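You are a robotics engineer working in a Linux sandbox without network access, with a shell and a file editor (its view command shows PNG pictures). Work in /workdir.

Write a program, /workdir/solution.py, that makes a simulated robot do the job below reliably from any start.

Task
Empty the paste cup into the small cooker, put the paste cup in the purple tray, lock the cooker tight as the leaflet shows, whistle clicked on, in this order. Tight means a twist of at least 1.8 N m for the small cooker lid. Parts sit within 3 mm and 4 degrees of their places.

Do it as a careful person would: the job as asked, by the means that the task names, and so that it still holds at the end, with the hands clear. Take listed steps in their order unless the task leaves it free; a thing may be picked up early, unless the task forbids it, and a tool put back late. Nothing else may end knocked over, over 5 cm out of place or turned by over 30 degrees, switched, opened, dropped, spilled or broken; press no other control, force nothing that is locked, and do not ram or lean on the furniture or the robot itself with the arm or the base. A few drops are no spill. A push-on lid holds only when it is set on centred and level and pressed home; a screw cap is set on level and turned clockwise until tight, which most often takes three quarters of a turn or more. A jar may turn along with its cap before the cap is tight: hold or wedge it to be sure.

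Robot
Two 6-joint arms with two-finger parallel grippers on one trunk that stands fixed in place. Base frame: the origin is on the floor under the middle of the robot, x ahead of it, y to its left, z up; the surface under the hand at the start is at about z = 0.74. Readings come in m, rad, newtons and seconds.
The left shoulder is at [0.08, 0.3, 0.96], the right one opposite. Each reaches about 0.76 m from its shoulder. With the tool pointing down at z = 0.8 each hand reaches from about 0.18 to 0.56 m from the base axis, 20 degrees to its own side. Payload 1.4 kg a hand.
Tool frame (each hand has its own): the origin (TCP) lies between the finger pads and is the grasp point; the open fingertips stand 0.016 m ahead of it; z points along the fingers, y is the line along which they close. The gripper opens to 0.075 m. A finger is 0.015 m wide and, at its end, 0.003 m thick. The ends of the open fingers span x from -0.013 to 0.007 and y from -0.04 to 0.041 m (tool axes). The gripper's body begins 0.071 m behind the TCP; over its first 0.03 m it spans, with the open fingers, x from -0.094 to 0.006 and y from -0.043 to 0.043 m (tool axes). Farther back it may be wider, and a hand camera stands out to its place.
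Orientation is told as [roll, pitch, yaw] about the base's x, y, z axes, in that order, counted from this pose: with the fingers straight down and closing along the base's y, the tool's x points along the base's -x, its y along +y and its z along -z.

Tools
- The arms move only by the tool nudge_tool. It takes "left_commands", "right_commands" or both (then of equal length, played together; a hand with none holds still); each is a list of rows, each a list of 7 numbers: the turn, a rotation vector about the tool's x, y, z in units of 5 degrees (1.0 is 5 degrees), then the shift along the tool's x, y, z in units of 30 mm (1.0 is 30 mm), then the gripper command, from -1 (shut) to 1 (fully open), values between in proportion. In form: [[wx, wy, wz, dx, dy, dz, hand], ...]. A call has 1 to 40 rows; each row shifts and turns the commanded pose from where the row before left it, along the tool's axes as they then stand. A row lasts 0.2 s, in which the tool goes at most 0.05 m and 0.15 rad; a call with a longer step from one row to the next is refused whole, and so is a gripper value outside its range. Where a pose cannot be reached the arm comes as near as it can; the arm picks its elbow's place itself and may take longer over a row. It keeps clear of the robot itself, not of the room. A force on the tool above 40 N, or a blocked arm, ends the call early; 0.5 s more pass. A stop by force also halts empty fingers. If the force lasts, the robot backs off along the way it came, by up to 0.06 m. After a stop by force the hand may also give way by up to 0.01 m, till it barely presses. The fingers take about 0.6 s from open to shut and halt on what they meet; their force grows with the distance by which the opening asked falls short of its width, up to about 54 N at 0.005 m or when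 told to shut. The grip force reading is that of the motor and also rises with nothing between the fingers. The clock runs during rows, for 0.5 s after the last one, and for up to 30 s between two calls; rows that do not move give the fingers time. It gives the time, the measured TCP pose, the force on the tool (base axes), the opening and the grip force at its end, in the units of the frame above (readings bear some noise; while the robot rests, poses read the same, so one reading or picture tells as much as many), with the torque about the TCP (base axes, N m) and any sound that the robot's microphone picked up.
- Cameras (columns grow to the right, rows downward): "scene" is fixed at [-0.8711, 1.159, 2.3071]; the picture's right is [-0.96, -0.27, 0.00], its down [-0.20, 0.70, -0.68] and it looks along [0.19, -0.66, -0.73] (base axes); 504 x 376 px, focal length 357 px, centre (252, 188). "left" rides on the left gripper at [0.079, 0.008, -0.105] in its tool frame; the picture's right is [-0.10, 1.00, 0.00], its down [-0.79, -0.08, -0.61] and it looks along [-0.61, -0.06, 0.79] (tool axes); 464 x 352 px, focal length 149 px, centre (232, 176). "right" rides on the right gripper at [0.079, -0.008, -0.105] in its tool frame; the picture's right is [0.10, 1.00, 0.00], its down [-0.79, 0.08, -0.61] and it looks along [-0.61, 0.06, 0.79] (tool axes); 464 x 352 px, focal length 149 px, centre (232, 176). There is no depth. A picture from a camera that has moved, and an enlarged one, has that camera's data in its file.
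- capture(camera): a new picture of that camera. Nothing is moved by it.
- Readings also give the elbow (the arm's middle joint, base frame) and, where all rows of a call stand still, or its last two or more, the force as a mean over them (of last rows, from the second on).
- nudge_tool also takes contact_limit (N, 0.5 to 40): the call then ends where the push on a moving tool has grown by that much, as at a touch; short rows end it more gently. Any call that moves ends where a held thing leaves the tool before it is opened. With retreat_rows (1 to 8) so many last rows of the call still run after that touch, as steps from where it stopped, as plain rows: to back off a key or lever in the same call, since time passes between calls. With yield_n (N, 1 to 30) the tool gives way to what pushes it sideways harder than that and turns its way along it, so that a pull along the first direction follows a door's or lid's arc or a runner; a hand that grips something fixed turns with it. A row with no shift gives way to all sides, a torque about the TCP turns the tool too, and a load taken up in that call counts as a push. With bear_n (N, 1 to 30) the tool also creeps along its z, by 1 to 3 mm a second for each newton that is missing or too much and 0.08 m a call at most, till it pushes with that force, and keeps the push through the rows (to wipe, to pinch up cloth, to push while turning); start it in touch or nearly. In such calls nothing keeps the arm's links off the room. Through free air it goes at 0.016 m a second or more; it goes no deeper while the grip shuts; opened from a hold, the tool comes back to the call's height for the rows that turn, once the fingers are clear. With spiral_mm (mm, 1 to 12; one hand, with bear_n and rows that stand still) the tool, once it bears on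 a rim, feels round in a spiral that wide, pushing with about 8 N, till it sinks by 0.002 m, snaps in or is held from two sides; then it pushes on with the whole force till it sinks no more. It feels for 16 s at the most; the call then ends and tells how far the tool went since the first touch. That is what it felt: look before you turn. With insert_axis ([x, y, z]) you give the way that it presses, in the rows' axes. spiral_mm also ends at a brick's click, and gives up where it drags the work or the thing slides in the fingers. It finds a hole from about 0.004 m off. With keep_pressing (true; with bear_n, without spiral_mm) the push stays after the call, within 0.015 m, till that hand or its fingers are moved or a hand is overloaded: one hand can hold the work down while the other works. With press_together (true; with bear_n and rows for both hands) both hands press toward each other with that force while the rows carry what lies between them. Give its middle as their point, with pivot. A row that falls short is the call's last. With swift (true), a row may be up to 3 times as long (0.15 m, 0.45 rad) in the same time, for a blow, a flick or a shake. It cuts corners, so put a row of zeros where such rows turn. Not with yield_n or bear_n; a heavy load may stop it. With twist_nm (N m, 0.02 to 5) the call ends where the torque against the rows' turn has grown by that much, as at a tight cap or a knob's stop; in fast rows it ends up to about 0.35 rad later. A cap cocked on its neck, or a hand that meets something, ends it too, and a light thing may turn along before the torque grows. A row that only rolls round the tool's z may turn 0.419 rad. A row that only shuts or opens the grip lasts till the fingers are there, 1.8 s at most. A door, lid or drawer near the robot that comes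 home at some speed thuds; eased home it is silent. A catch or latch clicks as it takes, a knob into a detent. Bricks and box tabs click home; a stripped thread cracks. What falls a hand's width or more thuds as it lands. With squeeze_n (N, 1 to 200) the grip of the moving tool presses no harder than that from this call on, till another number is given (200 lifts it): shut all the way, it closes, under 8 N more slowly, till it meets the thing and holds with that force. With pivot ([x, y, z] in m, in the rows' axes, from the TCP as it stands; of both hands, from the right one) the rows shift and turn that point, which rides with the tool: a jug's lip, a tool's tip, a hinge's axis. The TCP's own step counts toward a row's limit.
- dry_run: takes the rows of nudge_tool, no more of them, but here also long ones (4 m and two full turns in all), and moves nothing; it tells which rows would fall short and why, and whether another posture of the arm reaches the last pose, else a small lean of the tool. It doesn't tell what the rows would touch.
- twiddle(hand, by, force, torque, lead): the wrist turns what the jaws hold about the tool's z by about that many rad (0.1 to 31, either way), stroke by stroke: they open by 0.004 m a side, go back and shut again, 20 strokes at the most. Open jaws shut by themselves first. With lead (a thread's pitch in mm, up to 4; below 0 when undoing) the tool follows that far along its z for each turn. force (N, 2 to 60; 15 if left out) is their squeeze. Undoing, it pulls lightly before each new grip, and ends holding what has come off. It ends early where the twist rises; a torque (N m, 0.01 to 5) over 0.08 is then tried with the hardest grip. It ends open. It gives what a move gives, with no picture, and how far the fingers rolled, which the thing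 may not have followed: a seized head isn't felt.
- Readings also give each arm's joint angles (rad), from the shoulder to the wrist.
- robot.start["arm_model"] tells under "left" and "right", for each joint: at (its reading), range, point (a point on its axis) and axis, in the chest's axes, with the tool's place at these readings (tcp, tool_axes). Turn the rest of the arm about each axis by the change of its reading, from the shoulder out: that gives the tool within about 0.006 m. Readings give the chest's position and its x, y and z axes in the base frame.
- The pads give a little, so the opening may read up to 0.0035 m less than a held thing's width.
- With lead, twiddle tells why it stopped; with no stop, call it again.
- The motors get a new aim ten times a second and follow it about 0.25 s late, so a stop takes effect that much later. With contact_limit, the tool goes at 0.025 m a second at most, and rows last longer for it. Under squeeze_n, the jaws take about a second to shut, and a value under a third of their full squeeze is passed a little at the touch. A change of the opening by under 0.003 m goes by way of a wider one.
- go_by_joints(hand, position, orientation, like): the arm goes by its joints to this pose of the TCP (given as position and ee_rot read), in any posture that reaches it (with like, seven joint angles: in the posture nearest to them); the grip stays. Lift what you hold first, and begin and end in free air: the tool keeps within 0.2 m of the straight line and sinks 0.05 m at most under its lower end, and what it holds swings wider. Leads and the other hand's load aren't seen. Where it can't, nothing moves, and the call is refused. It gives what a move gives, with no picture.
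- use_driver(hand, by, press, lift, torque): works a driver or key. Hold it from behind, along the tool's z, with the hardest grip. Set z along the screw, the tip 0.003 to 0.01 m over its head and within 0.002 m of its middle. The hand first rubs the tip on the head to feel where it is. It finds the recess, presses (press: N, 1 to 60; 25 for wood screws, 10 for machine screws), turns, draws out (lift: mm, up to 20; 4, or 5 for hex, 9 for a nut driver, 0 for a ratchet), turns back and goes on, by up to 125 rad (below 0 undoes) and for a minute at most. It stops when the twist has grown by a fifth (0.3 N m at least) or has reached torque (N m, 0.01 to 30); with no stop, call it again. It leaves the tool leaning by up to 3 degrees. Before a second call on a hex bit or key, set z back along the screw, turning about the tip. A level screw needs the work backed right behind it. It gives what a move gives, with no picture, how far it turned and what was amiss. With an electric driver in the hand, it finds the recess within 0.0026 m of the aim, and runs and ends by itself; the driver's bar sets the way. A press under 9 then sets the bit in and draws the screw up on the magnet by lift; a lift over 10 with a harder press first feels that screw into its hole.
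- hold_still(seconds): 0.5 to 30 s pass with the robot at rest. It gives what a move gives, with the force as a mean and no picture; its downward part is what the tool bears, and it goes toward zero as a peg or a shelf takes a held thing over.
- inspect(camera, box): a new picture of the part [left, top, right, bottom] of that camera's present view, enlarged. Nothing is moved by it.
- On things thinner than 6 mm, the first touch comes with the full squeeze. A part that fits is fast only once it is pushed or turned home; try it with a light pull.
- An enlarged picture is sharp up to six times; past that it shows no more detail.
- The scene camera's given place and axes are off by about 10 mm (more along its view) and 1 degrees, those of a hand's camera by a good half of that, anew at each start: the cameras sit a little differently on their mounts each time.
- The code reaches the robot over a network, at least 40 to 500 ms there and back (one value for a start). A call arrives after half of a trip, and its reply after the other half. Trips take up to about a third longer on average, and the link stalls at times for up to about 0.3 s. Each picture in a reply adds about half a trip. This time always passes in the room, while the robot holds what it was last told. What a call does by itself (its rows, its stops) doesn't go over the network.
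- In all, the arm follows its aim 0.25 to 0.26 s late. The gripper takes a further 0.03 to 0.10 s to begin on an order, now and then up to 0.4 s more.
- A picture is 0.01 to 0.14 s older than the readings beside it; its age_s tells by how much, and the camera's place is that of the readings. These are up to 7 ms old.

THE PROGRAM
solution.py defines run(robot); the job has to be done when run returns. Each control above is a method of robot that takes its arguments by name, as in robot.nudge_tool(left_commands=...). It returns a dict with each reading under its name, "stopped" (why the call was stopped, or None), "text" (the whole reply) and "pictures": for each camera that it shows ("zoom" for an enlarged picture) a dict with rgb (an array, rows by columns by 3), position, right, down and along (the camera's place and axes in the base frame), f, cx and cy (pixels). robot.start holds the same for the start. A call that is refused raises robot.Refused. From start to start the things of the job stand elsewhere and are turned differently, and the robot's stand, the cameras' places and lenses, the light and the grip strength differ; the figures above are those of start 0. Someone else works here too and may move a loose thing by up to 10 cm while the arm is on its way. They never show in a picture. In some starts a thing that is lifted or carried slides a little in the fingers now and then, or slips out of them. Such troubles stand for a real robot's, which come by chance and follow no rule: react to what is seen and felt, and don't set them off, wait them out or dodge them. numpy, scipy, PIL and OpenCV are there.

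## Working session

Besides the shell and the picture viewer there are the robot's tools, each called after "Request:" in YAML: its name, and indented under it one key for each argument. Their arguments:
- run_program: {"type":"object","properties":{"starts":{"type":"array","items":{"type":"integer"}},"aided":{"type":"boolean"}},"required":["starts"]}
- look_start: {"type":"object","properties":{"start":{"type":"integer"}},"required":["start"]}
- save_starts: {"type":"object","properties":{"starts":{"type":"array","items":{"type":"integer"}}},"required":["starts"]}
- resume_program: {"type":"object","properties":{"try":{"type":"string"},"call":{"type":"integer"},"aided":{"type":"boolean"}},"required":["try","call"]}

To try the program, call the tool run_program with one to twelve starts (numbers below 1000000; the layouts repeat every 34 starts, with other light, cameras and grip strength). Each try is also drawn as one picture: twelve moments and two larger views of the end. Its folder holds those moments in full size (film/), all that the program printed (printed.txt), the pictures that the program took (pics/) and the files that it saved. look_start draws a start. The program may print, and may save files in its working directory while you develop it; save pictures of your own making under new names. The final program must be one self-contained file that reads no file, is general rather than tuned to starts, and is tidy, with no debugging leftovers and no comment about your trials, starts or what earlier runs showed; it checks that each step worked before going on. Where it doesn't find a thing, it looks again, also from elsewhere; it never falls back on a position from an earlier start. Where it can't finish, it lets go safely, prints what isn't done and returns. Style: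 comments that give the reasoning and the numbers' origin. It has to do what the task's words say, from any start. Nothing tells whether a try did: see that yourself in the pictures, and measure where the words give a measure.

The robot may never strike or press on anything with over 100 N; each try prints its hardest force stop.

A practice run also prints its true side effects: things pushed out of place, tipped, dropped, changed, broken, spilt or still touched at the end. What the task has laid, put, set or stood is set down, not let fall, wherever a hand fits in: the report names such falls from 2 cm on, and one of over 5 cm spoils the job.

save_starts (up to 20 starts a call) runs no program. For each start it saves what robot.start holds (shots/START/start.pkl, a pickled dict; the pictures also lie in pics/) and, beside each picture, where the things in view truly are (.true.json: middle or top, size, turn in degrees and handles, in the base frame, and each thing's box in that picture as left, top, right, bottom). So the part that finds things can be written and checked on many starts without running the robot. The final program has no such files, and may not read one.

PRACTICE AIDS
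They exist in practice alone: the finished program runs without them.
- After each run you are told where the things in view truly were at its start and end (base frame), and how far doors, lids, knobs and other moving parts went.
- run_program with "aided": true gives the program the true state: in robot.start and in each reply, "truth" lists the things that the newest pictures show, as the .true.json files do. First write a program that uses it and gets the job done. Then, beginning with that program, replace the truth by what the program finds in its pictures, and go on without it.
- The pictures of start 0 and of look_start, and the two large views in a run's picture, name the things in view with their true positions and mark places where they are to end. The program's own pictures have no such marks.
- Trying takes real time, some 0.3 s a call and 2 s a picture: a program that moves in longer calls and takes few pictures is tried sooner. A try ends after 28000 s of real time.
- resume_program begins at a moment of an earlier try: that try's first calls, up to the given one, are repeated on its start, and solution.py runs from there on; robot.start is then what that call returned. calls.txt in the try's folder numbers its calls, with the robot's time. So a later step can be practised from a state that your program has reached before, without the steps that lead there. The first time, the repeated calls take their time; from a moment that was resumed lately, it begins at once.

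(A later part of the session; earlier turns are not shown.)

```bash
cd /workdir && cat dev/rec.py dev/dv.py dev/h_collect.py tmp/t1.py tools/build.sh; ls runs | tail -30; ls tmp | head -80
```

```text
# ---- dev harness
import pickle, time as _time
np.set_printoptions(precision=4, suppress=True, linewidth=200)
def say(*a):
    with open('say.txt', 'a') as f: print(*a, file=f)
class Rec:
    def __init__(s, robot):
        s.robot = robot; s.start = robot.start; s.Refused = robot.Refused; s.n = 0; s.log = []; s.last = robot.start; s.truth = {o['name']: o for o in robot.start.get('truth', [])}; s.fresh = []
    def __getattr__(s, k):
        def f(**kw):
            s.n += 1; r = getattr(s.robot, k)(**kw)
            if 'left_position' in r: s.last = r
            if r.get('truth'): s.truth.update({o['name']: o for o in r['truth']}); s.fresh = [o['name'] for o in r['truth']]
            if k in ('capture', 'inspect'):
                s.log.append(dict(n=s.n, h=kw['camera'], box=kw.get('box'), cam=list(r['pictures'].values())[0], r={a: b for a, b in s.last.items() if a not in ('pictures', 'text', 'truth')}, truth=dict(s.truth), fresh=s.fresh))
            return r
        return f
    def save(s): pickle.dump(dict(start={k: v for k, v in s.start.items() if k != 'pictures'}, log=s.log), open('log.pkl', 'wb'))
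"offline helpers"
import sys,pickle,time; sys.path[:0]=['/workdir/dev','/workdir/tools']
from lib import *
import lib
from mont import mont
np.set_printoptions(precision=4,suppress=True,linewidth=200)
NAMES={'tray':'purple tray','lid':'small cooker lid','pot':'small cooker','cup':'paste cup','gasket':'gasket','whistle':'red-topped whistle','leaflet':'leaflet'}
def true_pose(truth,name):
    o=truth.get(NAMES[name])
    if o is None: return None
    a=o['yaw']*DEG; off={'pot':0.054,'lid':0.0625}.get(name,0); x,y=o['centre'][0]-off*np.cos(a),o['centre'][1]-off*np.sin(a)
    if name=='leaflet': return upright(x-0.0965,y,.74,0)
    return upright(x,y,o['foot_top_z'][0],a if name in('pot','lid','tray') else 0)
class Fake:
    def __init__(s,start): s.start=start; s.e=None
    def capture(s,**k): return {'pictures':{'x':s.e['cam']}}
    inspect=capture
def load(d):
    L=pickle.load(open(d+'/log.pkl','rb'))
    if isinstance(L,list): L=dict(log=L,start=pickle.load(open('/workdir/shots/%s/start.pkl'%d.split('start')[1],'rb')))
    F=Fake(L['start']); M=Motors(F); return L['log'],F,M,World(M)
def at(F,M,e): F.e=e; M.take({**e['r'],'text':''})
def dots(im,px,col,s,r=1.0):
    for u,v in px:
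        if abs(u)<3000 and abs(v)<3000: cv2.circle(im,(int(round((u*s-.5)*16)),int(round((v*s-.5)*16))),int(r*16),col,-1,cv2.LINE_AA,4)
def overlay(W,pic,rgb,things,s=2,mask=True):
    im=cv2.resize(rgb,None,fx=s,fy=s,interpolation=cv2.INTER_CUBIC)
    if mask:
        m=cv2.resize(pic.free,None,fx=s,fy=s,interpolation=cv2.INTER_NEAREST); im[cv2.morphologyEx(m,cv2.MORPH_GRADIENT,np.ones((2,2)))>0]=(0,255,255)
    for t in things:
        if t.pose is None or not t.edges: continue
        rows,_=W.visible(pic,t,t.world())
        if len(rows): dots(im,pic.project(invert(pic.arm.camera())@t.world(),rows[:,:3])[0],(0,255,0),s)
    return im
def err(t,truth):
    T=true_pose(truth,t.name)
    if t.pose is None or T is None: return '-'
    P=t.world(); d=(origin(P)-origin(T))*1e3; a=wrap(heading(P)-heading(T))/DEG
    if t.name=='tray': a=(a+90)%180-90
    return '%s(%.1f,%.1f,%.1f%s)'%(t.name[:3],*d,',%.1f'%a if t.turns else '')
def run(robot):
    robot = Rec(robot); M = Motors(robot); L, R = M.arms
    for a in M.arms: robot.inspect(camera=a.name, box=[116, 120, 348, 296])
    def go(goals):
        paths = {a: a.solve(t)[None] for a, t in goals.items()}
        for a, p in paths.items(): assert a.slack(p[0]) > 0, (a.name, p / DEG)
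        paths = {a: np.linspace(a.q, p[0], 20) for a, p in paths.items()}
        M.follow(paths)
        for a, p in paths.items(): say(a.name, robot.last['time_s'], 'err', ((a.q - p[-1]) / DEG).round(2), 'lag', (a.lag / DEG).round(2).tolist())
    go({a: hand(.33, .3 * a.side, 1.08, 0, 20 * DEG) for a in M.arms})
    for a in M.arms: robot.capture(camera=a.name)
    go({L: hand(.35, .1, 1.05, 0, 18 * DEG), R: hand(.44, -.45, 1.0, -10 * DEG, 12 * DEG)})
    for a in M.arms: robot.capture(camera=a.name)
    go({L: hand(.44, .35, 1.0, 0, 12 * DEG), R: hand(.42, -.15, 1.02, 5 * DEG, 12 * DEG)})
    for a in M.arms: robot.capture(camera=a.name); robot.inspect(camera=a.name, box=[116, 0, 348, 176])
    r = robot.dry_run(left_commands=[[0, 0, 0, 0, -15, 0, 1]]); say({k: v for k, v in r.items() if k != 'pictures'})
    r = robot.dry_run(left_commands=[[0, 0, 0, 0, -2, 0, 1]]); say({k: v for k, v in r.items() if k != 'pictures'})
    r = robot.inspect(camera='left', box=[100, 20, 300, 100]); c = r['pictures']['zoom']; say(c['rgb'].shape, c['f'], c['cx'], c['cy'], r['text'])
    robot.log.pop(); robot.save()
import sys,glob; sys.path[:0]=['dev']
from dv import *
ims=[]; V=len(sys.argv)>1
for d in [f'runs/021_start{s}' for s in sys.argv[1:]] or sorted(glob.glob('runs/021_*')):
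    log,F,M,W=load(d); t0=time.time(); out=[]
    for i,e in enumerate(log):
        at(F,M,e); arm=M.arms[e['h']=='right']
        if i<2:
            ok=W.calibrate(arm); out.append('cal %s'%(W.note[0][0][1:] if ok else 'FAILED',))
            continue
        pic=W.shoot(arm); order=W.things[:6] if arm.side>0 else [W.lid,W.pot,W.cup,W.tray,W.gasket,W.whistle]; seen=[]; o=f'|{i}'
        for t in list(order)+[W.leaflet]*(i==3):
            W.note=None; known=t.pose is not None; share=W.visible(pic,t,t.world())[1] if known and t.edges else 0
            if t.edges and W.track(pic,t): seen.append(t); how='t'
            else:
                n=W.note; how='D' if W.detect(pic,t) else '-'
                if how=='D': seen.append(t); o+=' '+t.name[:3]+('!!' if known else '')
                if share>.5: o+=f' [{t.name[:3]} lost {share:.1f} {n}]'
            if V and how!='-': print(i,how,err(t,log[-1]['truth']),W.note)
        out.append(o)
        if V: ims.append(overlay(W,pic,e['cam']['rgb'],seen)[:420])
    print(d[9:],' '.join(out).replace('np.float64',''),'\n     ',' '.join(err(t,log[-1]['truth']) for t in W.things),round(time.time()-t0),flush=True)
if V: mont(ims[:8],'tmp/m.png',2,1)
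#!/bin/bash
# build.sh [harness]: joins src/ into lib.py; solution.py is that, plus a dev harness if one is named
cd /workdir; python3 - "$@" <<'P'
import glob,sys
t="\n\n\n".join(open(f).read().strip("\n") for f in sorted(glob.glob("src/*.py")))+"\n"
open("dev/lib.py","w").write(t)
if len(sys.argv)>1:
    open("solution.py","w").write(t+("" if sys.argv[1]=="final" else "".join("\n\n"+open(f).read() for f in sys.argv[1:])))
P
007_start2
007_start4
008_start10
009_start0
010_start0
011_start0
012_start0
013_start0
014_start0
015_start0
016_start0
017_start0
018_start0
019_start0
020_start0
020_start4
021_start0
021_start1
021_start10
021_start11
021_start13
021_start2
021_start3
021_start5
021_start6
021_start7
021_start8
021_start9
022_start28
022_start4
__pycache__
a.py
ba1.pkl
ba1.py
ba2.pkl
ba2.py
cams.pkl
fing.py
g1.pkl
g2.pkl
l1.pkl
l2.pkl
l3.pkl
l4.pkl
m.png
m2.png
o.txt
ov.py
p1.pkl
pour.py
shape.pkl
shape.py
shape0.pkl
shape1.pkl
shape2.py
t1.py
w1.pkl
w2.pkl
```

View /workdir/start0/pics/000_scene.png

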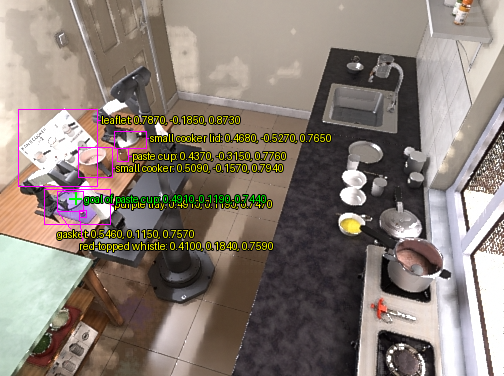

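```bash
cd /workdir && cat tools/tab2.py | head -30; python3 tools/tab2.py | head -40; python3 tmp/t1.py 0
```

```text
import json,pickle,glob,numpy as np
for s in range(40):
    T={}
    for c in ('scene','left','right'):
        for o in json.load(open(f'shots/{s}/pics/000_{c}.true.json'))['things']: T[o['name']]=o
    d=pickle.load(open(f'shots/{s}/start.pkl','rb'))
    def f(n):
        if n not in T: return '-'*17
        o=T[n]; return '%.2f %+.2f %+4d'%(o['centre'][0],o['centre'][1],o['yaw'])
    print('%2d'%s,'cup',f('paste cup')[:10],'|pot',f('small cooker'),'|lid',f('small cooker lid'),'|gas',f('gasket'),'|wh',f('red-topped whistle')[:10],'|tray',f('purple tray'),'|lf',f('leaflet')[:10],'L',np.round(d['left_position'][:2],2),'R',np.round(d['right_position'][:2],2), set(T)-{'paste cup','small cooker','small cooker lid','gasket','red-topped whistle','purple tray','leaflet','kanji tray'} or '')
 0 cup 0.44 -0.32 |pot 0.51 -0.16 +150 |lid 0.47 -0.53 -145 |gas 0.55 +0.12  -93 |wh 0.41 +0.18 |tray 0.49 +0.12  -93 |lf 0.79 -0.18 L [0.4 0.3] R [ 0.4 -0.3] 
 1 cup 0.46 -0.21 |pot 0.49 -0.07   +1 |lid 0.52 -0.36 -178 |gas 0.47 +0.24 +178 |wh 0.53 +0.38 |tray 0.47 +0.30 +178 |lf 0.79 -0.09 L [0.4 0.3] R [ 0.4 -0.3] 
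 2 cup 0.44 -0.33 |pot 0.51 -0.16 +150 |lid 0.52 -0.53 -172 |gas 0.42 +0.13  +89 |wh 0.56 +0.06 |tray 0.48 +0.12  +89 |lf 0.79 -0.18 L [0.4 0.3] R [ 0.4 -0.3] 
 3 cup 0.41 -0.32 |pot 0.45 -0.15 +152 |lid 0.43 -0.51  -26 |gas 0.51 +0.17 -176 |wh 0.56 +0.31 |tray 0.50 +0.22 -176 |lf 0.74 -0.18 L [0.4 0.3] R [ 0.4 -0.3] 
 4 cup 0.38 -0.29 |pot 0.46 -0.11 +150 |lid 0.45 -0.47 +176 |gas 0.45 +0.19 -171 |wh 0.49 +0.34 |tray 0.44 +0.25 -171 |lf 0.74 -0.14 L [0.4 0.3] R [ 0.4 -0.3] 
 5 cup 0.46 -0.32 |pot 0.46 -0.13 +179 |lid 0.48 -0.56 +127 |gas 0.54 +0.14 -173 |wh 0.58 +0.28 |tray 0.53 +0.19 -173 |lf 0.79 -0.21 L [0.4 0.3] R [ 0.4 -0.3] 
 6 cup 0.36 -0.23 |pot 0.41 -0.06 +150 |lid 0.46 -0.49   -8 |gas 0.41 +0.35  +99 |wh 0.55 +0.32 |tray 0.46 +0.36  +99 |lf 0.69 -0.09 L [0.4  0.31] R [ 0.4 -0.3] 
 7 cup 0.44 -0.17 |pot 0.50 -0.01 +153 |lid 0.50 -0.33 +176 |gas 0.48 +0.40 +101 |wh 0.63 +0.36 |tray 0.54 +0.41 +101 |lf ---------- L [0.31 0.55] R [ 0.4 -0.3] 
 8 cup 0.42 -0.27 |pot 0.41 -0.08 -169 |lid 0.44 -0.50  +33 |gas 0.45 +0.20 -157 |wh 0.45 +0.35 |tray 0.43 +0.25 -157 |lf 0.72 -0.11 L [0.4 0.3] R [ 0.4 -0.3] 
 9 cup 0.44 -0.32 |pot 0.51 -0.16 +150 |lid 0.52 -0.45 +180 |gas 0.62 +0.20 -109 |wh 0.50 +0.30 |tray 0.56 +0.21 -109 |lf 0.79 -0.18 L [0.4 0.3] R [ 0.4 -0.3] 
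10 cup 0.40 -0.18 |pot 0.46 -0.01 +150 |lid 0.53 -0.43  +18 |gas 0.46 +0.29 -171 |wh 0.50 +0.44 |tray 0.45 +0.35 -171 |lf 0.74 -0.04 L [0.4 0.3] R [ 0.4 -0.3] 
11 cup 0.27 -0.10 |pot 0.37 +0.07 -174 |lid 0.40 -0.32  -82 |gas 0.47 +0.44  -92 |wh 0.33 +0.50 |tray 0.42 +0.44  -92 |lf 0.67 +0.00 L [0.25 0.6 ] R [ 0.4 -0.3] 
12 cup 0.45 -0.17 |pot 0.51 -0.01 +150 |lid 0.48 -0.32 -176 |gas 0.59 +0.39  -92 |wh 0.45 +0.45 |tray 0.53 +0.39  -92 |lf ---------- L [0.3  0.56] R [ 0.4 -0.3] 
13 cup 0.44 -0.27 |pot 0.51 -0.11 +150 |lid 0.51 -0.48  -84 |gas 0.49 +0.27 +102 |wh 0.64 +0.23 |tray 0.54 +0.28 +102 |lf 0.79 -0.14 L [0.4 0.3] R [ 0.4 -0.3] 
14 cup 0.41 -0.15 |pot 0.49 +0.03  -18 |lid 0.52 -0.39 +107 |gas 0.52 +0.30 +175 |wh 0.59 +0.43 |tray 0.52 +0.35 +175 |lf ---------- L [0.4 0.3] R [ 0.4 -0.3] 
15 cup 0.45 -0.18 |pot 0.51 -0.01 +150 |lid 0.45 -0.41  -91 |gas 0.46 +0.30 +157 |wh ---------- |tray 0.48 +0.35 +157 |lf ---------- L [0.4 0.3] R [ 0.4 -0.3] 
16 cup 0.46 -0.30 |pot 0.50 -0.12 +175 |lid 0.48 -0.46 +179 |gas 0.50 +0.11 -179 |wh 0.56 +0.25 |tray 0.50 +0.16 -179 |lf 0.79 -0.18 L [0.4 0.3] R [ 0.4 -0.3] 
17 cup 0.35 -0.27 |pot 0.41 -0.11 +150 |lid 0.39 -0.43 +171 |gas 0.36 +0.25 +107 |wh 0.51 +0.23 |tray 0.41 +0.26 +107 |lf 0.69 -0.14 L [0.4 0.3] R [ 0.4 -0.3] 
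18 cup 0.43 -0.22 |pot 0.51 -0.06 +150 |lid 0.50 -0.46 +176 |gas 0.54 +0.20  -90 |wh 0.40 +0.27 |tray 0.49 +0.20  -90 |lf 0.79 -0.09 L [0.4 0.3] R [ 0.4 -0.3] 
19 cup 0.43 -0.27 |pot 0.49 -0.07 -170 |lid 0.53 -0.45   +3 |gas 0.50 +0.18 +169 |wh 0.58 +0.31 |tray 0.51 +0.24 +169 |lf ---------- L [0.4 0.3] R [ 0.4 -0.3] 
20 cup 0.43 -0.17 |pot 0.51 -0.01 +150 |lid 0.48 -0.33 -178 |gas 0.55 +0.27  -89 |wh 0.41 +0.33 |tray 0.50 +0.27  -89 |lf ---------- L [0.4 0.3] R [ 0.4 -0.3] 
21 cup 0.40 -0.12 |pot 0.46 +0.05 +149 |lid 0.51 -0.41 +174 |gas 0.45 +0.43   -2 |wh 0.39 +0.29 |tray 0.45 +0.38   -2 |lf ---------- L [0.4 0.3] R [ 0.4 -0.3] 
22 cup 0.44 -0.32 |pot 0.51 -0.16 +150 |lid 0.50 -0.51   -4 |gas 0.47 +0.27   -5 |wh 0.40 +0.13 |tray 0.47 +0.21   -5 |lf 0.79 -0.18 L [0.4 0.3] R [ 0.4 -0.3] 
23 cup 0.44 -0.17 |pot 0.50 -0.01 +152 |lid 0.50 -0.31 -176 |gas 0.56 +0.41  -85 |wh 0.41 +0.46 |tray 0.50 +0.40  -85 |lf ---------- L [0.4 0.3] R [ 0.4 -0.3] 
24 cup 0.39 -0.17 |pot 0.46 -0.01 +150 |lid 0.47 -0.30 -180 |gas 0.43 +0.38  +89 |wh 0.57 +0.32 |tray 0.49 +0.38  +89 |lf 0.74 -0.04 L [0.4 0.3] R [ 0.4 -0.3] 
25 cup 0.44 -0.27 |pot 0.51 -0.11 +150 |lid 0.46 -0.51  -99 |gas 0.63 +0.25 -112 |wh 0.52 +0.36 |tray 0.58 +0.27 -112 |lf 0.79 -0.14 L [0.4 0.3] R [ 0.4 -0.3] 
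26 cup 0.38 -0.23 |pot 0.46 -0.06 +150 |lid 0.47 -0.47 +157 |gas 0.40 +0.29 +106 |wh 0.55 +0.28 |tray 0.45 +0.31 +106 |lf 0.74 -0.09 L [0.4 0.3] R [ 0.4 -0.3] 
27 cup 0.45 -0.22 |pot 0.51 -0.06 +150 |lid 0.48 -0.46  -56 |gas 0.43 +0.35  +95 |wh 0.57 +0.30 |tray 0.48 +0.36  +95 |lf 0.79 -0.09 L [0.4 0.3] R [ 0.4 -0.3] 
28 cup 0.41 -0.27 |pot 0.46 -0.11 +150 |lid 0.46 -0.43 +173 |gas 0.50 +0.16  -91 |wh 0.36 +0.22 |tray 0.45 +0.16  -91 |lf 0.74 -0.14 L [0.4 0.3] R [ 0.4 -0.3] 
29 cup 0.41 -0.23 |pot 0.46 -0.06 +150 |lid 0.45 -0.43   +8 |gas 0.45 +0.22 +175 |wh 0.52 +0.36 |tray 0.45 +0.28 +175 |lf 0.74 -0.09 L [0.4 0.3] R [ 0.39 -0.3 ] 
30 cup 0.38 -0.27 |pot 0.46 -0.11 +150 |lid 0.46 -0.41 +180 |gas 0.40 +0.28  +72 |wh 0.51 +0.18 |tray 0.45 +0.26  +72 |lf 0.74 -0.14 L [0.4 0.3] R [ 0.4 -0.3] 
31 cup 0.44 -0.22 |pot 0.51 -0.06 +150 |lid 0.50 -0.37 -175 |gas 0.48 +0.35   -9 |wh 0.40 +0.22 |tray 0.48 +0.29   -9 |lf 0.79 -0.09 L [0.4 0.3] R [ 0.4 -0.3] 
32 cup 0.47 -0.22 |pot 0.55 -0.07   +3 |lid 0.53 -0.49  +73 |gas 0.61 +0.27  -77 |wh 0.46 +0.30 |tray 0.56 +0.26  -77 |lf ---------- L [0.4 0.3] R [ 0.4 -0.3] 
33 cup 0.40 -0.16 |pot 0.48 +0.02 +176 |lid 0.48 -0.32 -176 |gas 0.56 +0.32  -86 |wh 0.42 +0.37 |tray 0.51 +0.32  -86 |lf ---------- L [0.4 0.3] R [ 0.4 -0.3] 
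34 cup 0.44 -0.32 |pot 0.51 -0.16 +150 |lid 0.47 -0.53 -145 |gas 0.55 +0.12  -93 |wh 0.41 +0.18 |tray 0.49 +0.12  -93 |lf 0.79 -0.18 L [0.4 0.3] R [ 0.4 -0.3] 
35 cup 0.46 -0.21 |pot 0.49 -0.07   +1 |lid 0.52 -0.36 -178 |gas 0.47 +0.24 +178 |wh 0.53 +0.38 |tray 0.47 +0.30 +178 |lf 0.79 -0.09 L [0.4 0.3] R [ 0.4 -0.3] 
36 cup 0.44 -0.33 |pot 0.51 -0.16 +150 |lid 0.52 -0.53 -172 |gas 0.42 +0.13  +89 |wh 0.56 +0.06 |tray 0.48 +0.12  +89 |lf 0.79 -0.18 L [0.4 0.3] R [ 0.4 -0.3] 
37 cup 0.41 -0.32 |pot 0.45 -0.15 +152 |lid 0.43 -0.51  -26 |gas 0.51 +0.17 -176 |wh 0.56 +0.31 |tray 0.50 +0.22 -176 |lf 0.74 -0.18 L [0.4 0.3] R [ 0.4 -0.3] 
38 cup 0.38 -0.29 |pot 0.46 -0.11 +150 |lid 0.45 -0.47 +176 |gas 0.45 +0.19 -171 |wh 0.49 +0.34 |tray 0.44 +0.25 -171 |lf 0.74 -0.14 L [0.4 0.3] R [ 0.4 -0.3] 
39 cup 0.46 -0.32 |pot 0.46 -0.13 +179 |lid 0.48 -0.56 +127 |gas 0.54 +0.14 -173 |wh 0.58 +0.28 |tray 0.53 +0.19 -173 |lf 0.79 -0.21 L [0.4 0.3] R [ 0.4 -0.3] 
2 D tra(18.7,7.6,-0.0,1.0) ([(np.float64(0.99), np.float32(1.09))], 1)
2 D pot(22.8,9.3,0.0,1.6) ([(np.float64(0.75), np.float32(0.41)), (np.float64(1.0), np.float32(0.92))], 5)
2 D gas(13.9,11.6,0.1) ([(np.float64(0.95), np.float32(0.58))], 8)
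3 D lid(5.4,2.7,0.0,-0.5) ([(np.float64(0.88), np.float32(0.71)), (np.float64(0.67), np.float32(0.7))], 0)
3 t pot(6.4,1.8,-0.1,0.1) ([(np.float64(0.92), np.float32(0.42)), (np.float64(0.68), np.float32(0.43))], 2)
3 t tra(4.9,1.1,0.0,-0.4) ([(np.float64(1.0), np.float32(1.22))], 7)
3 t gas(5.5,0.5,0.1) ([(np.float64(0.91), np.float32(0.52))], 5)
3 D whi(6.4,0.7,-0.0) ([(np.float64(0.97), np.float32(0.75))], 0)
3 D lea(-378.5,-39.0,0.0) None
4 t tra(-1.6,3.8,0.1,-0.3) ([(np.float64(1.0), np.float32(1.24))], 20)
4 t lid(1.1,2.9,0.0,-0.5) ([(np.float64(0.8), np.float32(0.62))], 1)
4 t pot(-0.0,1.2,-0.1,0.1) ([(np.float64(0.88), np.float32(0.5)), (np.float64(0.98), np.float32(1.02))], 1)
4 t gas(-2.3,3.5,0.0) ([(np.float64(0.98), np.float32(0.62))], 0)
5 t lid(1.5,3.5,-0.0,-0.1) ([(np.float64(0.99), np.float32(0.78)), (np.float64(0.65), np.float32(0.86))], 1)
5 t pot(0.4,2.1,-0.1,0.2) ([(np.float64(0.96), np.float32(0.54)), (np.float64(0.89), np.float32(0.5))], 1)
5 D cup(0.5,3.0,-0.0) ([(np.float64(0.78), np.float32(0.72))], 0)
5 t gas(-1.7,4.1,0.0) ([(np.float64(0.88), np.float32(0.64))], 0)
6 t tra(-5.6,5.7,0.0,0.5) ([(np.float64(0.96), np.float32(1.25))], 8)
6 t pot(-0.9,4.1,-0.0,0.7) ([(np.float64(0.69), np.float32(0.25))], 1)
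6 D cup(207.0,388.4,-0.0) ([(np.float64(0.71), np.float32(0.43))], 0)
6 t gas(-6.1,6.3,0.0) ([(np.float64(0.98), np.float32(0.68))], 1)
6 t whi(-6.6,3.7,0.0) ([(np.float64(1.0), np.float32(0.91))], 1)
7 t tra(-6.5,4.6,0.1,0.4) ([(np.float64(1.0), np.float32(1.25))], 2)
7 t gas(-6.0,5.5,0.0) ([(np.float64(0.94), np.float32(0.66))], 2)
7 t whi(-7.2,3.2,0.0) ([(np.float64(1.0), np.float32(1.05))], 0)
8 t lid(0.9,4.6,-0.0,0.5) ([(np.float64(0.85), np.float32(0.87)), (np.float64(0.79), np.float32(0.61))], 4)
8 t pot(-2.3,3.7,-0.1,0.6) ([(np.float64(0.93), np.float32(0.5)), (np.float64(0.66), np.float32(0.61))], 0)
8 D cup(-1.4,4.0,-0.0) ([(np.float64(0.95), np.float32(0.81))], 0)
8 t tra(-7.1,3.7,0.0,0.2) ([(np.float64(0.92), np.float32(1.25))], 0)
8 t gas(-7.1,4.8,0.0) ([(np.float64(0.92), np.float32(0.61))], 1)
8 t whi(-7.5,2.6,0.0) ([(np.float64(0.94), np.float32(0.91))], 0)
9 t pot(-2.0,4.2,-0.0,0.7) ([(np.float64(0.91), np.float32(0.63)), (np.float64(0.59), np.float32(0.62))], 1)
9 t cup(-1.0,4.5,0.0) ([(np.float64(0.9), np.float32(0.92))], 0)
9 t tra(-6.9,3.4,0.0,0.3) ([(np.float64(1.0), np.float32(1.25))], 0)
9 t gas(-6.8,5.3,0.0) ([(np.float64(0.94), np.float32(0.65))], 1)
start0 cal (np.float32(0.97),) cal (np.float32(0.83),) |2 tra pot gas |3 lid whi lea |4 [whi lost 0.8 None] |5 cup |6 cup!! |7 |8 cup!! [cup lost 0.5 None] |9 
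      tra(-7.0,3.3,0.0,0.3) lid(1.6,5.4,-0.0,0.5) pot(-2.0,4.3,-0.0,0.7) cup(-1.0,4.5,0.0) gas(-6.8,5.3,0.0) whi(-7.5,2.2,0.0) lea(-378.5,-39.0,0.0) 20
```

View /workdir/tmp/m.png

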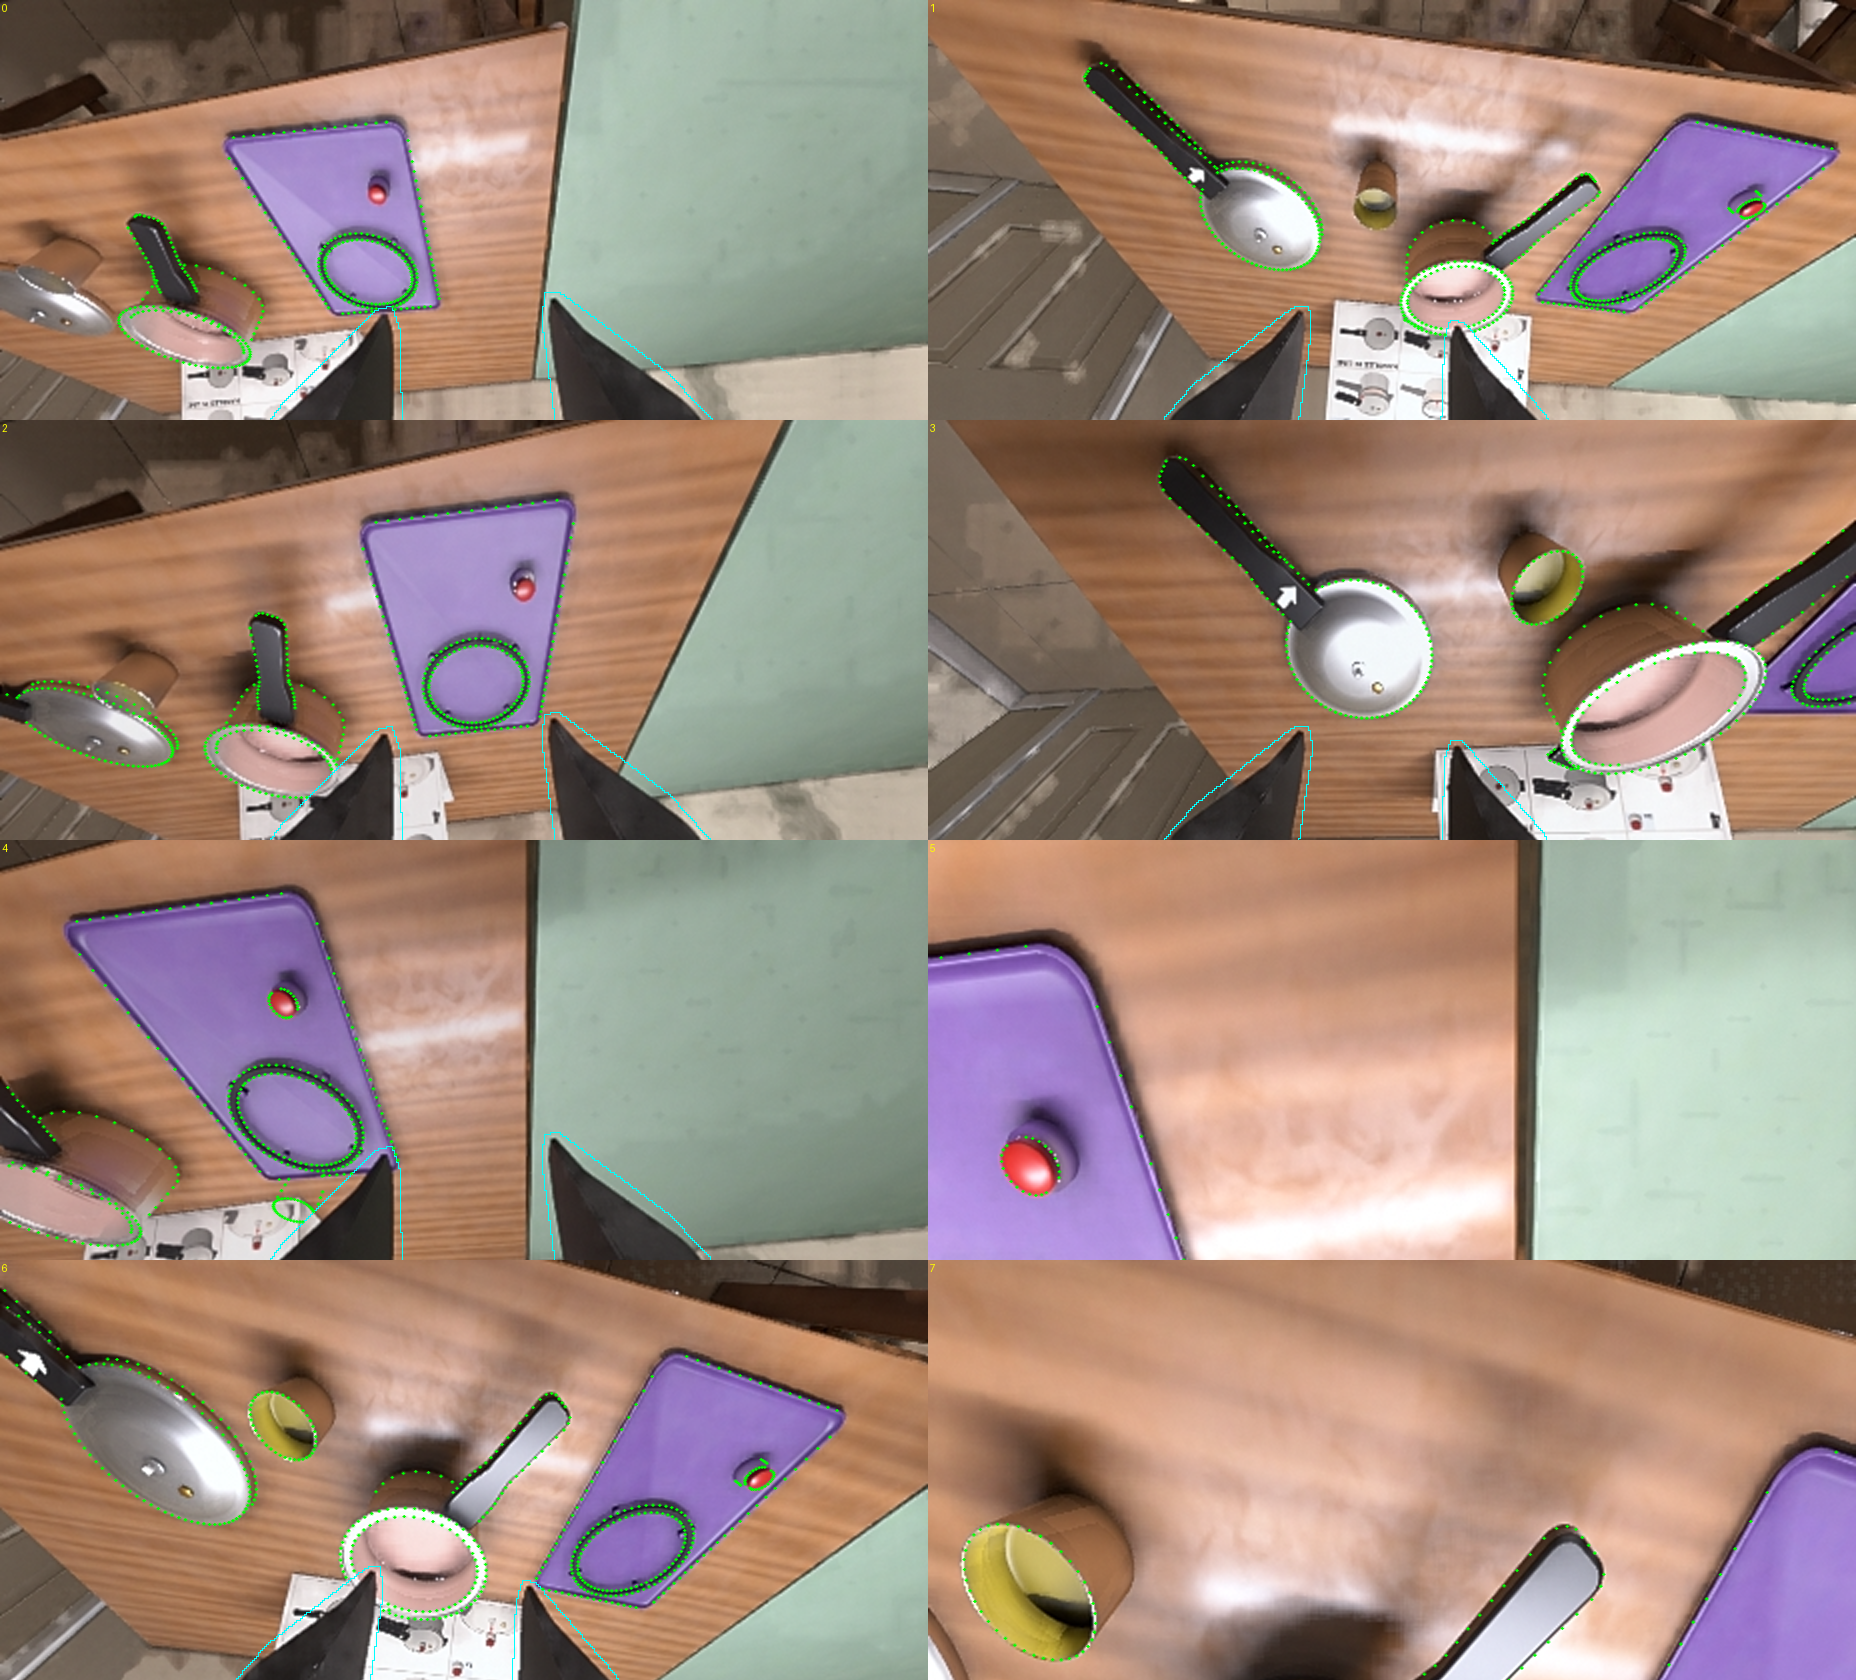

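```bash
cd /workdir && ls runs/01[0-9]_start0 | head -70 | tr '\n' ' '; echo; grep -l -i "push" runs/01*/*.py tmp/*.py 2>/dev/null; cat tmp/pour.py | head -50
```

```text
runs/010_start0: calls.txt film film.png log.pkl pics printed.txt say.txt solution.py  runs/011_start0: calls.txt film film.png log.pkl pics printed.txt say.txt solution.py  runs/012_start0: calls.txt film film.png log.pkl pics printed.txt say.txt solution.py  runs/013_start0: calls.txt film film.png log.pkl pics printed.txt say.txt solution.py  runs/014_start0: calls.txt film film.png log.pkl pics printed.txt say.txt solution.py  runs/015_start0: calls.txt film film.png log.pkl pics printed.txt say.txt solution.py  runs/016_start0: calls.txt film film.png log.pkl pics printed.txt say.txt solution.py  
import sys,pickle; sys.path.insert(0,'/workdir/dev')
from rig import *
def u(a): return np.array([np.cos(rad(a)),np.sin(rad(a)),0])
def boxp(x,y,z): return [(a,b,c) for a in x for b in y for c in z]
HAND=np.array(boxp((-.006,.006),(-.032,.032),(.016,))+boxp((-.085,.006),(-.06,.06),(-.06,))+boxp((-.094,.006),(-.048,.048),(-.07,-.1))+boxp((-.08,-.008),(-.036,.036),(-.17,))+boxp((.06,.1),(-.025,.025),(-.09,-.13)))
def plan(K,pot,g,psi,beta,T,up=0.025):
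    O=ori(psi,g); d=u(psi+beta); ax=np.cross([0,0,1],d); lip=O.T@(0.028*d+[0,0,up]); cup=np.array([O.T@(0.028*u(a)+[0,0,z]) for a in range(0,360,45) for z in(up,up-.072)])
    out=[];q=None
    for t in np.linspace(0,T,14):
        R=rv(ax*rad(t))@O; h=0.012-((np.vstack([HAND,cup])-lip)@R.T)[:,2].min(); p=pot-0.01*d+[0,0,h]-R@lip
        q1,e=(K.best(p,R,None,0.06) if q is None else K.ik(p,R,q,0.06,25))
        if e>1e-3 or (q is not None and abs(q1-q).max()>0.6): return None
        q=q1; out.append((t,h,p,R,q))
    return out
if __name__=='__main__':
  st=pickle.load(open('/workdir/shots/0/start.pkl','rb'))
  for h,pot in(('right',[.556,-.184,.848]),('left',[.556,-.04,.848]),('right',[.46,.05,.848])):
    K=Kin(st,h); az=deg(np.arctan2(pot[1]-K.pt[0][1],pot[0]-.06)); print(h,pot,az)
    for g in(-55,-35):
     for T in(110,130):
      res=[]
      for psi in range(-120,121,15):
        for beta in range(-180,180,15):
            o=plan(K,np.array(pot),g,az+psi,beta,T)
            if o: res.append((round(max(x[1] for x in o if x[0]>55),3),psi,beta))
      print(g,T,len(res),[(float(a),b,c) for a,b,c in sorted(res)[:7]])
```

```bash
cd /workdir && for r in 013 014 015 016; do echo "=== $r"; n=$(grep -n "^def run" runs/${r}_start0/solution.py | cut -d: -f1); [ $r = 015 -o $r = 016 ] && tail -n +$n runs/${r}_start0/solution.py | cut -c1-260; done; echo; cut -c1-220 runs/015_start0/say.txt | tail -32
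```

```text
=== 013
=== 014
=== 015
def run(robot):
    G,L,R=begin(robot,'l2'); LID='small cooker lid'
    pot=np.array([0.5588,-0.186,0.848])
    p0,O0=R.pose()
    for i in (1,2):
        Q=Rz(rad(-7*i)); r=R.line(pot+Q@(p0-pot)-[0,0,0.002],Q@O0,step=0.005)
    R.hand(0.06); R.line(R.pose()[0]+[0,0,0.08],R.pose()[1]); G.snap('right'); rel(G); sync(R); sync(L)
    ax=potax(G); ya=G.truth[LID]['yaw']%360; yb=G.truth['small cooker']['yaw']; tip=np.array([-0.006,0,0.015])
    OL=ori(-100,-58); OR=ori(60,-58)
    pL=ax+0.195*u(yb)+0.018*u(yb-90)+[0,0,0.810]; pR=ax+0.195*u(ya)+0.018*u(ya+90)+[0,0,0.862]
    L.hand(0); R.hand(0)
    for A,p,O,d in((L,pL,OL,u(yb-90)),(R,pR,OR,u(ya+90))):
        A.joints(p-O@tip+0.03*d+[0,0,0.10],O); A.line(p-O@tip+0.03*d,O); A.line(p-O@tip,O); G.snap(A.h)
    rel(G); keep(G,(L,R),'l4')
    for F in (2,3,4,5,6,7,8,9,10,11,12,13,14,15,16):
      for k in range(2):
        t=[A.pose()[0]+A.pose()[1]@tip for A in(L,R)]; ang=[deg(np.arctan2(*(x-ax)[1::-1]))%360 for x in t]
        d=(t[1]-t[0])*[1,1,0]; d/=np.linalg.norm(d); d=u((ang[0]+ang[1])/2+90)
        sh=(yb-5.3-ang[0]); qcs=[]
        for A,a,z,O,sg in((L,ang[0],0.81,OL,1),(R,ang[1],0.862,OR,-1)):
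            p=ax+0.196*u(a+sh)+[0,0,z]; q,e=A.K.ik(p-O@tip,O,A.q+A.dq); q=q-A.dq; J=A.K.fk(q,True)[2]
            qcs.append(q+A.g+J.T@np.r_[sg*F*d,np.cross(O@tip,sg*F*d)]/KP)
        r=both(G,(L,R),qcs)
      G.snap('right'); say(F,'ang',np.round(ang,1),'z',t[0][2].round(3),t[1][2].round(3),'kpL',(motor(L)/(L.qc-L.q)).round(0),'kpR',(motor(R)/(R.qc-R.q)).round(0)); rel(G)
      if r['stopped'] or ang[1]-ang[0]<3: break
    G.snap('left'); G.snap('scene'); G.save()
=== 016
def run(robot):
    G,L,R=begin(robot,'l1'); sync(R)
    pot=np.array([0.5588,-0.186,0.848]); r=0.105
    a=186; O=ori(a-180,-20); p=pot+r*u(a)
    for z in(0.125,0.115,0.113):
        p[2]=0.772+z; R.line(p,O,quiet=True); R.line(p,O,quiet=True); G.snap('right'); tell(G,LID); p[:2]=(R.pose()[0]+pot-lidaxis(G)[0])[:2]
    p[2]-=0.03
    R.line(p,O,step=0.003,contact_limit=6); G.snap('right'); rel(G)
    p0,O0=R.pose()
    Q=Rz(rad(-10)); r=R.line(pot+Q@(p0-pot)-[0,0,0.002],Q@O0,step=0.005)
    R.hand(0.06); sync(R); R.line(R.pose()[0]+[0,0,0.08],R.pose()[1]); G.snap('right'); rel(G); sync(L)
    ax=potax(G); ya=G.truth[LID]['yaw']%360; yb=G.truth['small cooker']['yaw']; tip=np.array([-0.006,0,0.015])
    OL=ori(-100,-58); OR=ori(60,-58)
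    pL=ax+0.195*u(yb)+0.018*u(yb-90)+[0,0,0.810]; pR=ax+0.195*u(ya)+0.018*u(ya+90)+[0,0,0.862]
    L.hand(0); R.hand(0)
    for A,p,O,d in((L,pL,OL,u(yb-90)),(R,pR,OR,u(ya+90))):
        A.joints(p-O@tip+0.03*d+[0,0,0.10],O); A.line(p-O@tip+0.03*d,O); A.line(p-O@tip,O); G.snap(A.h)
    rel(G)
    for F in (4,6,8,10,11,12,13,13,13,6,0):
      for k in range(1):
        t=[A.pose()[0]+A.pose()[1]@tip for A in(L,R)]; ang=[deg(np.arctan2(*(x-ax)[1::-1]))%360 for x in t]
        d=u((ang[0]+ang[1])/2+90)
        sh=(yb-4-ang[0]); qcs=[]
        for A,a,z,O,sg in((L,ang[0],0.81,OL,1),(R,ang[1],0.862,OR,-1)):
            p=ax+0.196*u(a+sh)+[0,0,z]; q,e=A.K.ik(p-O@tip,O,A.q+A.dq); q=q-A.dq; J=A.K.fk(q,True)[2]
            qcs.append(q+A.g+J.T@np.r_[sg*F*d,np.cross(O@tip,sg*F*d)]/KP)
        r=both(G,(L,R),qcs)
      G.snap('right'); say(F,'ang',np.round(ang,1),'z',t[0][2].round(3),t[1][2].round(3)); rel(G)
    for A,O,sg in((L,OL,-1),(R,OR,1)):
        p=A.pose()[0]+sg*0.03*d; A.line(p,O); A.line(p+[0,0,0.14],O); sync(A)
    L.hand(0.075); R.hand(0.05); L.joints([0.33,0.42,0.98],ori(0,-30)); rel(G)
    w=np.array([0.41,0.184,0.764]); O=ori(50,-40); R.joints(w+[-.03,-.03,0.16],O); G.snap('right'); R.line(w+[0,0,0.04],O);R.line(w,O);R.line(w,O); G.look('right',w,0.04); R.hand(0); G.look('right',w,0.04); tell(G,WH)
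    R.line(w+[-.03,-.03,0.17],O); G.look('right',R.pose()[0],0.04); tell(G,WH)
    ax=potax(G); O=ori(13,-40); p=ax+[0,0,0.93]; R.line(p,O); R.line(p,O); G.look('right',p,0.05); tell(G,WH); L.joints([0.48,0.0,0.92],ori(-60,-60)); G.look('left',p,0.05)
    keep(G,(L,R),'w1'); G.save()

   lid -179.0 0 [0.838, 0.888] pot 147.0 0 rel 34.0 axis [ 0.5582 -0.1893] torque R,L [ 0.33 -0.17] [1.5, -0.3, 0.0] [1.5, -1.2, -1.2] 
KEPT l4 111
2 ang [143.3 184.6] z 0.806 0.862 kpL [126.  18.  -4.  -4. 185.  19.] kpR [ 52. -11.   7.  -0. 102.   4.]
   lid 179.0 0 [0.838, 0.888] pot 147.0 0 rel 32.0 axis [ 0.5582 -0.1883] torque R,L [ 0.73 -0.27] [-0.2, -4.1, 0.7] [2.4, 0.6, -1.7] 
3 ang [143.3 181.8] z 0.806 0.862 kpL [ 111.   18.   86.  -14.   34. -387.] kpR [ 79. -22.  56.  -3.  40. 350.]
   lid 176.0 0 [0.838, 0.888] pot 147.0 0 rel 29.0 axis [ 0.5582 -0.1883] torque R,L [ 0.94 -0.47] [-0.7, -5.0, 0.3] [2.0, 1.0, -1.2] 
4 ang [143.4 177.9] z 0.806 0.862 kpL [110.  27.  80.   2.  23. 130.] kpR [ 62. -10. -24.   2.  32.   8.]
   lid 172.0 0 [0.838, 0.888] pot 147.0 0 rel 25.0 axis [ 0.5582 -0.1883] torque R,L [ 1.18 -0.73] [-0.8, -5.3, 0.1] [1.0, 2.0, -2.1] 
5 ang [143.4 174.1] z 0.806 0.862 kpL [   84.    42.   107.    14.    17. -5111.] kpR [  58.   16. -186.    5.   20.    4.]
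   lid 169.0 0 [0.838, 0.888] pot 146.0 0 rel 23.0 axis [ 0.5577 -0.1892] torque R,L [ 1.25 -0.79] [-1.0, -5.1, 1.1] [3.0, 2.9, -2.2] 
6 ang [143.5 171.1] z 0.807 0.862 kpL [ 96.  33.  31.  -2.  16. 235.] kpR [ 62. 167. 177.   6.  14.   4.]
   lid 166.0 0 [0.837, 0.888] pot 146.0 0 rel 20.0 axis [ 0.5577 -0.1892] torque R,L [ 1.45 -1.09] [-1.4, -6.4, 0.0] [3.4, 2.8, -2.4] 
7 ang [143.5 169.2] z 0.807 0.862 kpL [ 90.  40.  56.   5.  15. 100.] kpR [ 51. -91. 110.   7.  13.   3.]
   lid 165.0 0 [0.837, 0.887] pot 146.0 0 rel 19.0 axis [ 0.5577 -0.1892] torque R,L [ 1.52 -1.17] [-3.8, -7.2, 0.6] [3.7, 3.9, -2.0] 
8 ang [143.6 167.3] z 0.807 0.863 kpL [ 79.  55. 136.  12.  13.  30.] kpR [  60. -203.   79.    9.   12.    1.]
   lid 163.0 0 [0.837, 0.887] pot 146.0 0 rel 17.0 axis [ 0.5577 -0.1892] torque R,L [ 1.66 -1.28] [-2.4, -7.9, 0.4] [3.7, 4.0, -2.9] 
9 ang [143.6 164.9] z 0.807 0.863 kpL [86. 51. 74. 13. 13. 47.] kpR [  50. -200.   67.   10.   11.    1.]
   lid 160.0 0 [0.837, 0.887] pot 146.0 0 rel 14.0 axis [ 0.5577 -0.1892] torque R,L [ 1.91 -1.57] [-4.4, -8.2, -0.5] [5.3, 5.9, -2.2] 
10 ang [143.7 162.6] z 0.807 0.863 kpL [ 79.  49. 119.  10.  12.  14.] kpR [  57. -367.   59.   10.   13.    0.]
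   lid 158.0 0 [0.837, 0.887] pot 146.0 0 rel 12.0 axis [ 0.5577 -0.1892] torque R,L [ 1.99 -1.59] [-4.1, -8.2, -0.5] [4.7, 5.7, -2.7] 
11 ang [143.9 160.1] z 0.808 0.863 kpL [79. 58. 73. 31. 11. 32.] kpR [  56. -298.   62.   10.   11.    1.]
   lid 155.0 0 [0.837, 0.887] pot 146.0 0 rel 9.0 axis [ 0.5577 -0.1892] torque R,L [ 1.93 -1.82] [-3.4, -7.9, -1.5] [5.6, 6.0, -3.4] 
12 ang [143.9 158.1] z 0.807 0.863 kpL [86.  2. 43. 31. 10. 23.] kpR [ 58. -51.  61.  11.  12.  -2.]
   lid 154.0 0 [0.837, 0.887] pot 146.0 0 rel 8.0 axis [ 0.5577 -0.1892] torque R,L [ 3.08 -2.31] [-8.0, -14.0, 1.2] [5.3, 10.5, -1.1] 
13 ang [143.3 157. ] z 0.807 0.863 kpL [86. 14. 80. 20. 11. 12.] kpR [ 68. -74.  64.  11.  10.  -6.]
   lid 153.0 0 [0.837, 0.887] pot 145.0 0 rel 8.0 axis [ 0.5571 -0.189 ] torque R,L [ 3.31 -2.71] [-8.7, -14.2, 2.0] [6.3, 10.8, 0.1] 
14 ang [143.  156.6] z 0.808 0.863 kpL [ 83.  41. 251.  12.  12.  12.] kpR [  57. -104.   70.   11.    9.   -6.]
   lid 153.0 0 [0.837, 0.887] pot 144.0 0 rel 9.0 axis [ 0.5565 -0.1898] torque R,L [ 3.48 -2.78] [-11.5, -13.4, 2.1] [7.6, 11.8, -2.8] 
15 ang [143.  156.5] z 0.808 0.863 kpL [85. 38. 95.  7. 12. 16.] kpR [  64. -185.   69.   11.   11.    0.]
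   lid 153.0 0 [0.837, 0.887] pot 144.0 0 rel 9.0 axis [ 0.5565 -0.1898] torque R,L [ 3.6 -3.1] [-10.3, -15.5, 2.2] [9.6, 13.0, -1.1] 
16 ang [143.  156.3] z 0.808 0.863 kpL [82. 26. 89. 13. 11. 14.] kpR [  69. -292.   69.   11.   12.   -2.]
   lid 153.0 0 [0.837, 0.887] pot 144.0 0 rel 9.0 axis [ 0.5555 -0.1898] torque R,L [ 3.81 -3.2 ] [-9.9, -15.7, 1.3] [8.3, 13.3, -1.4] 
```

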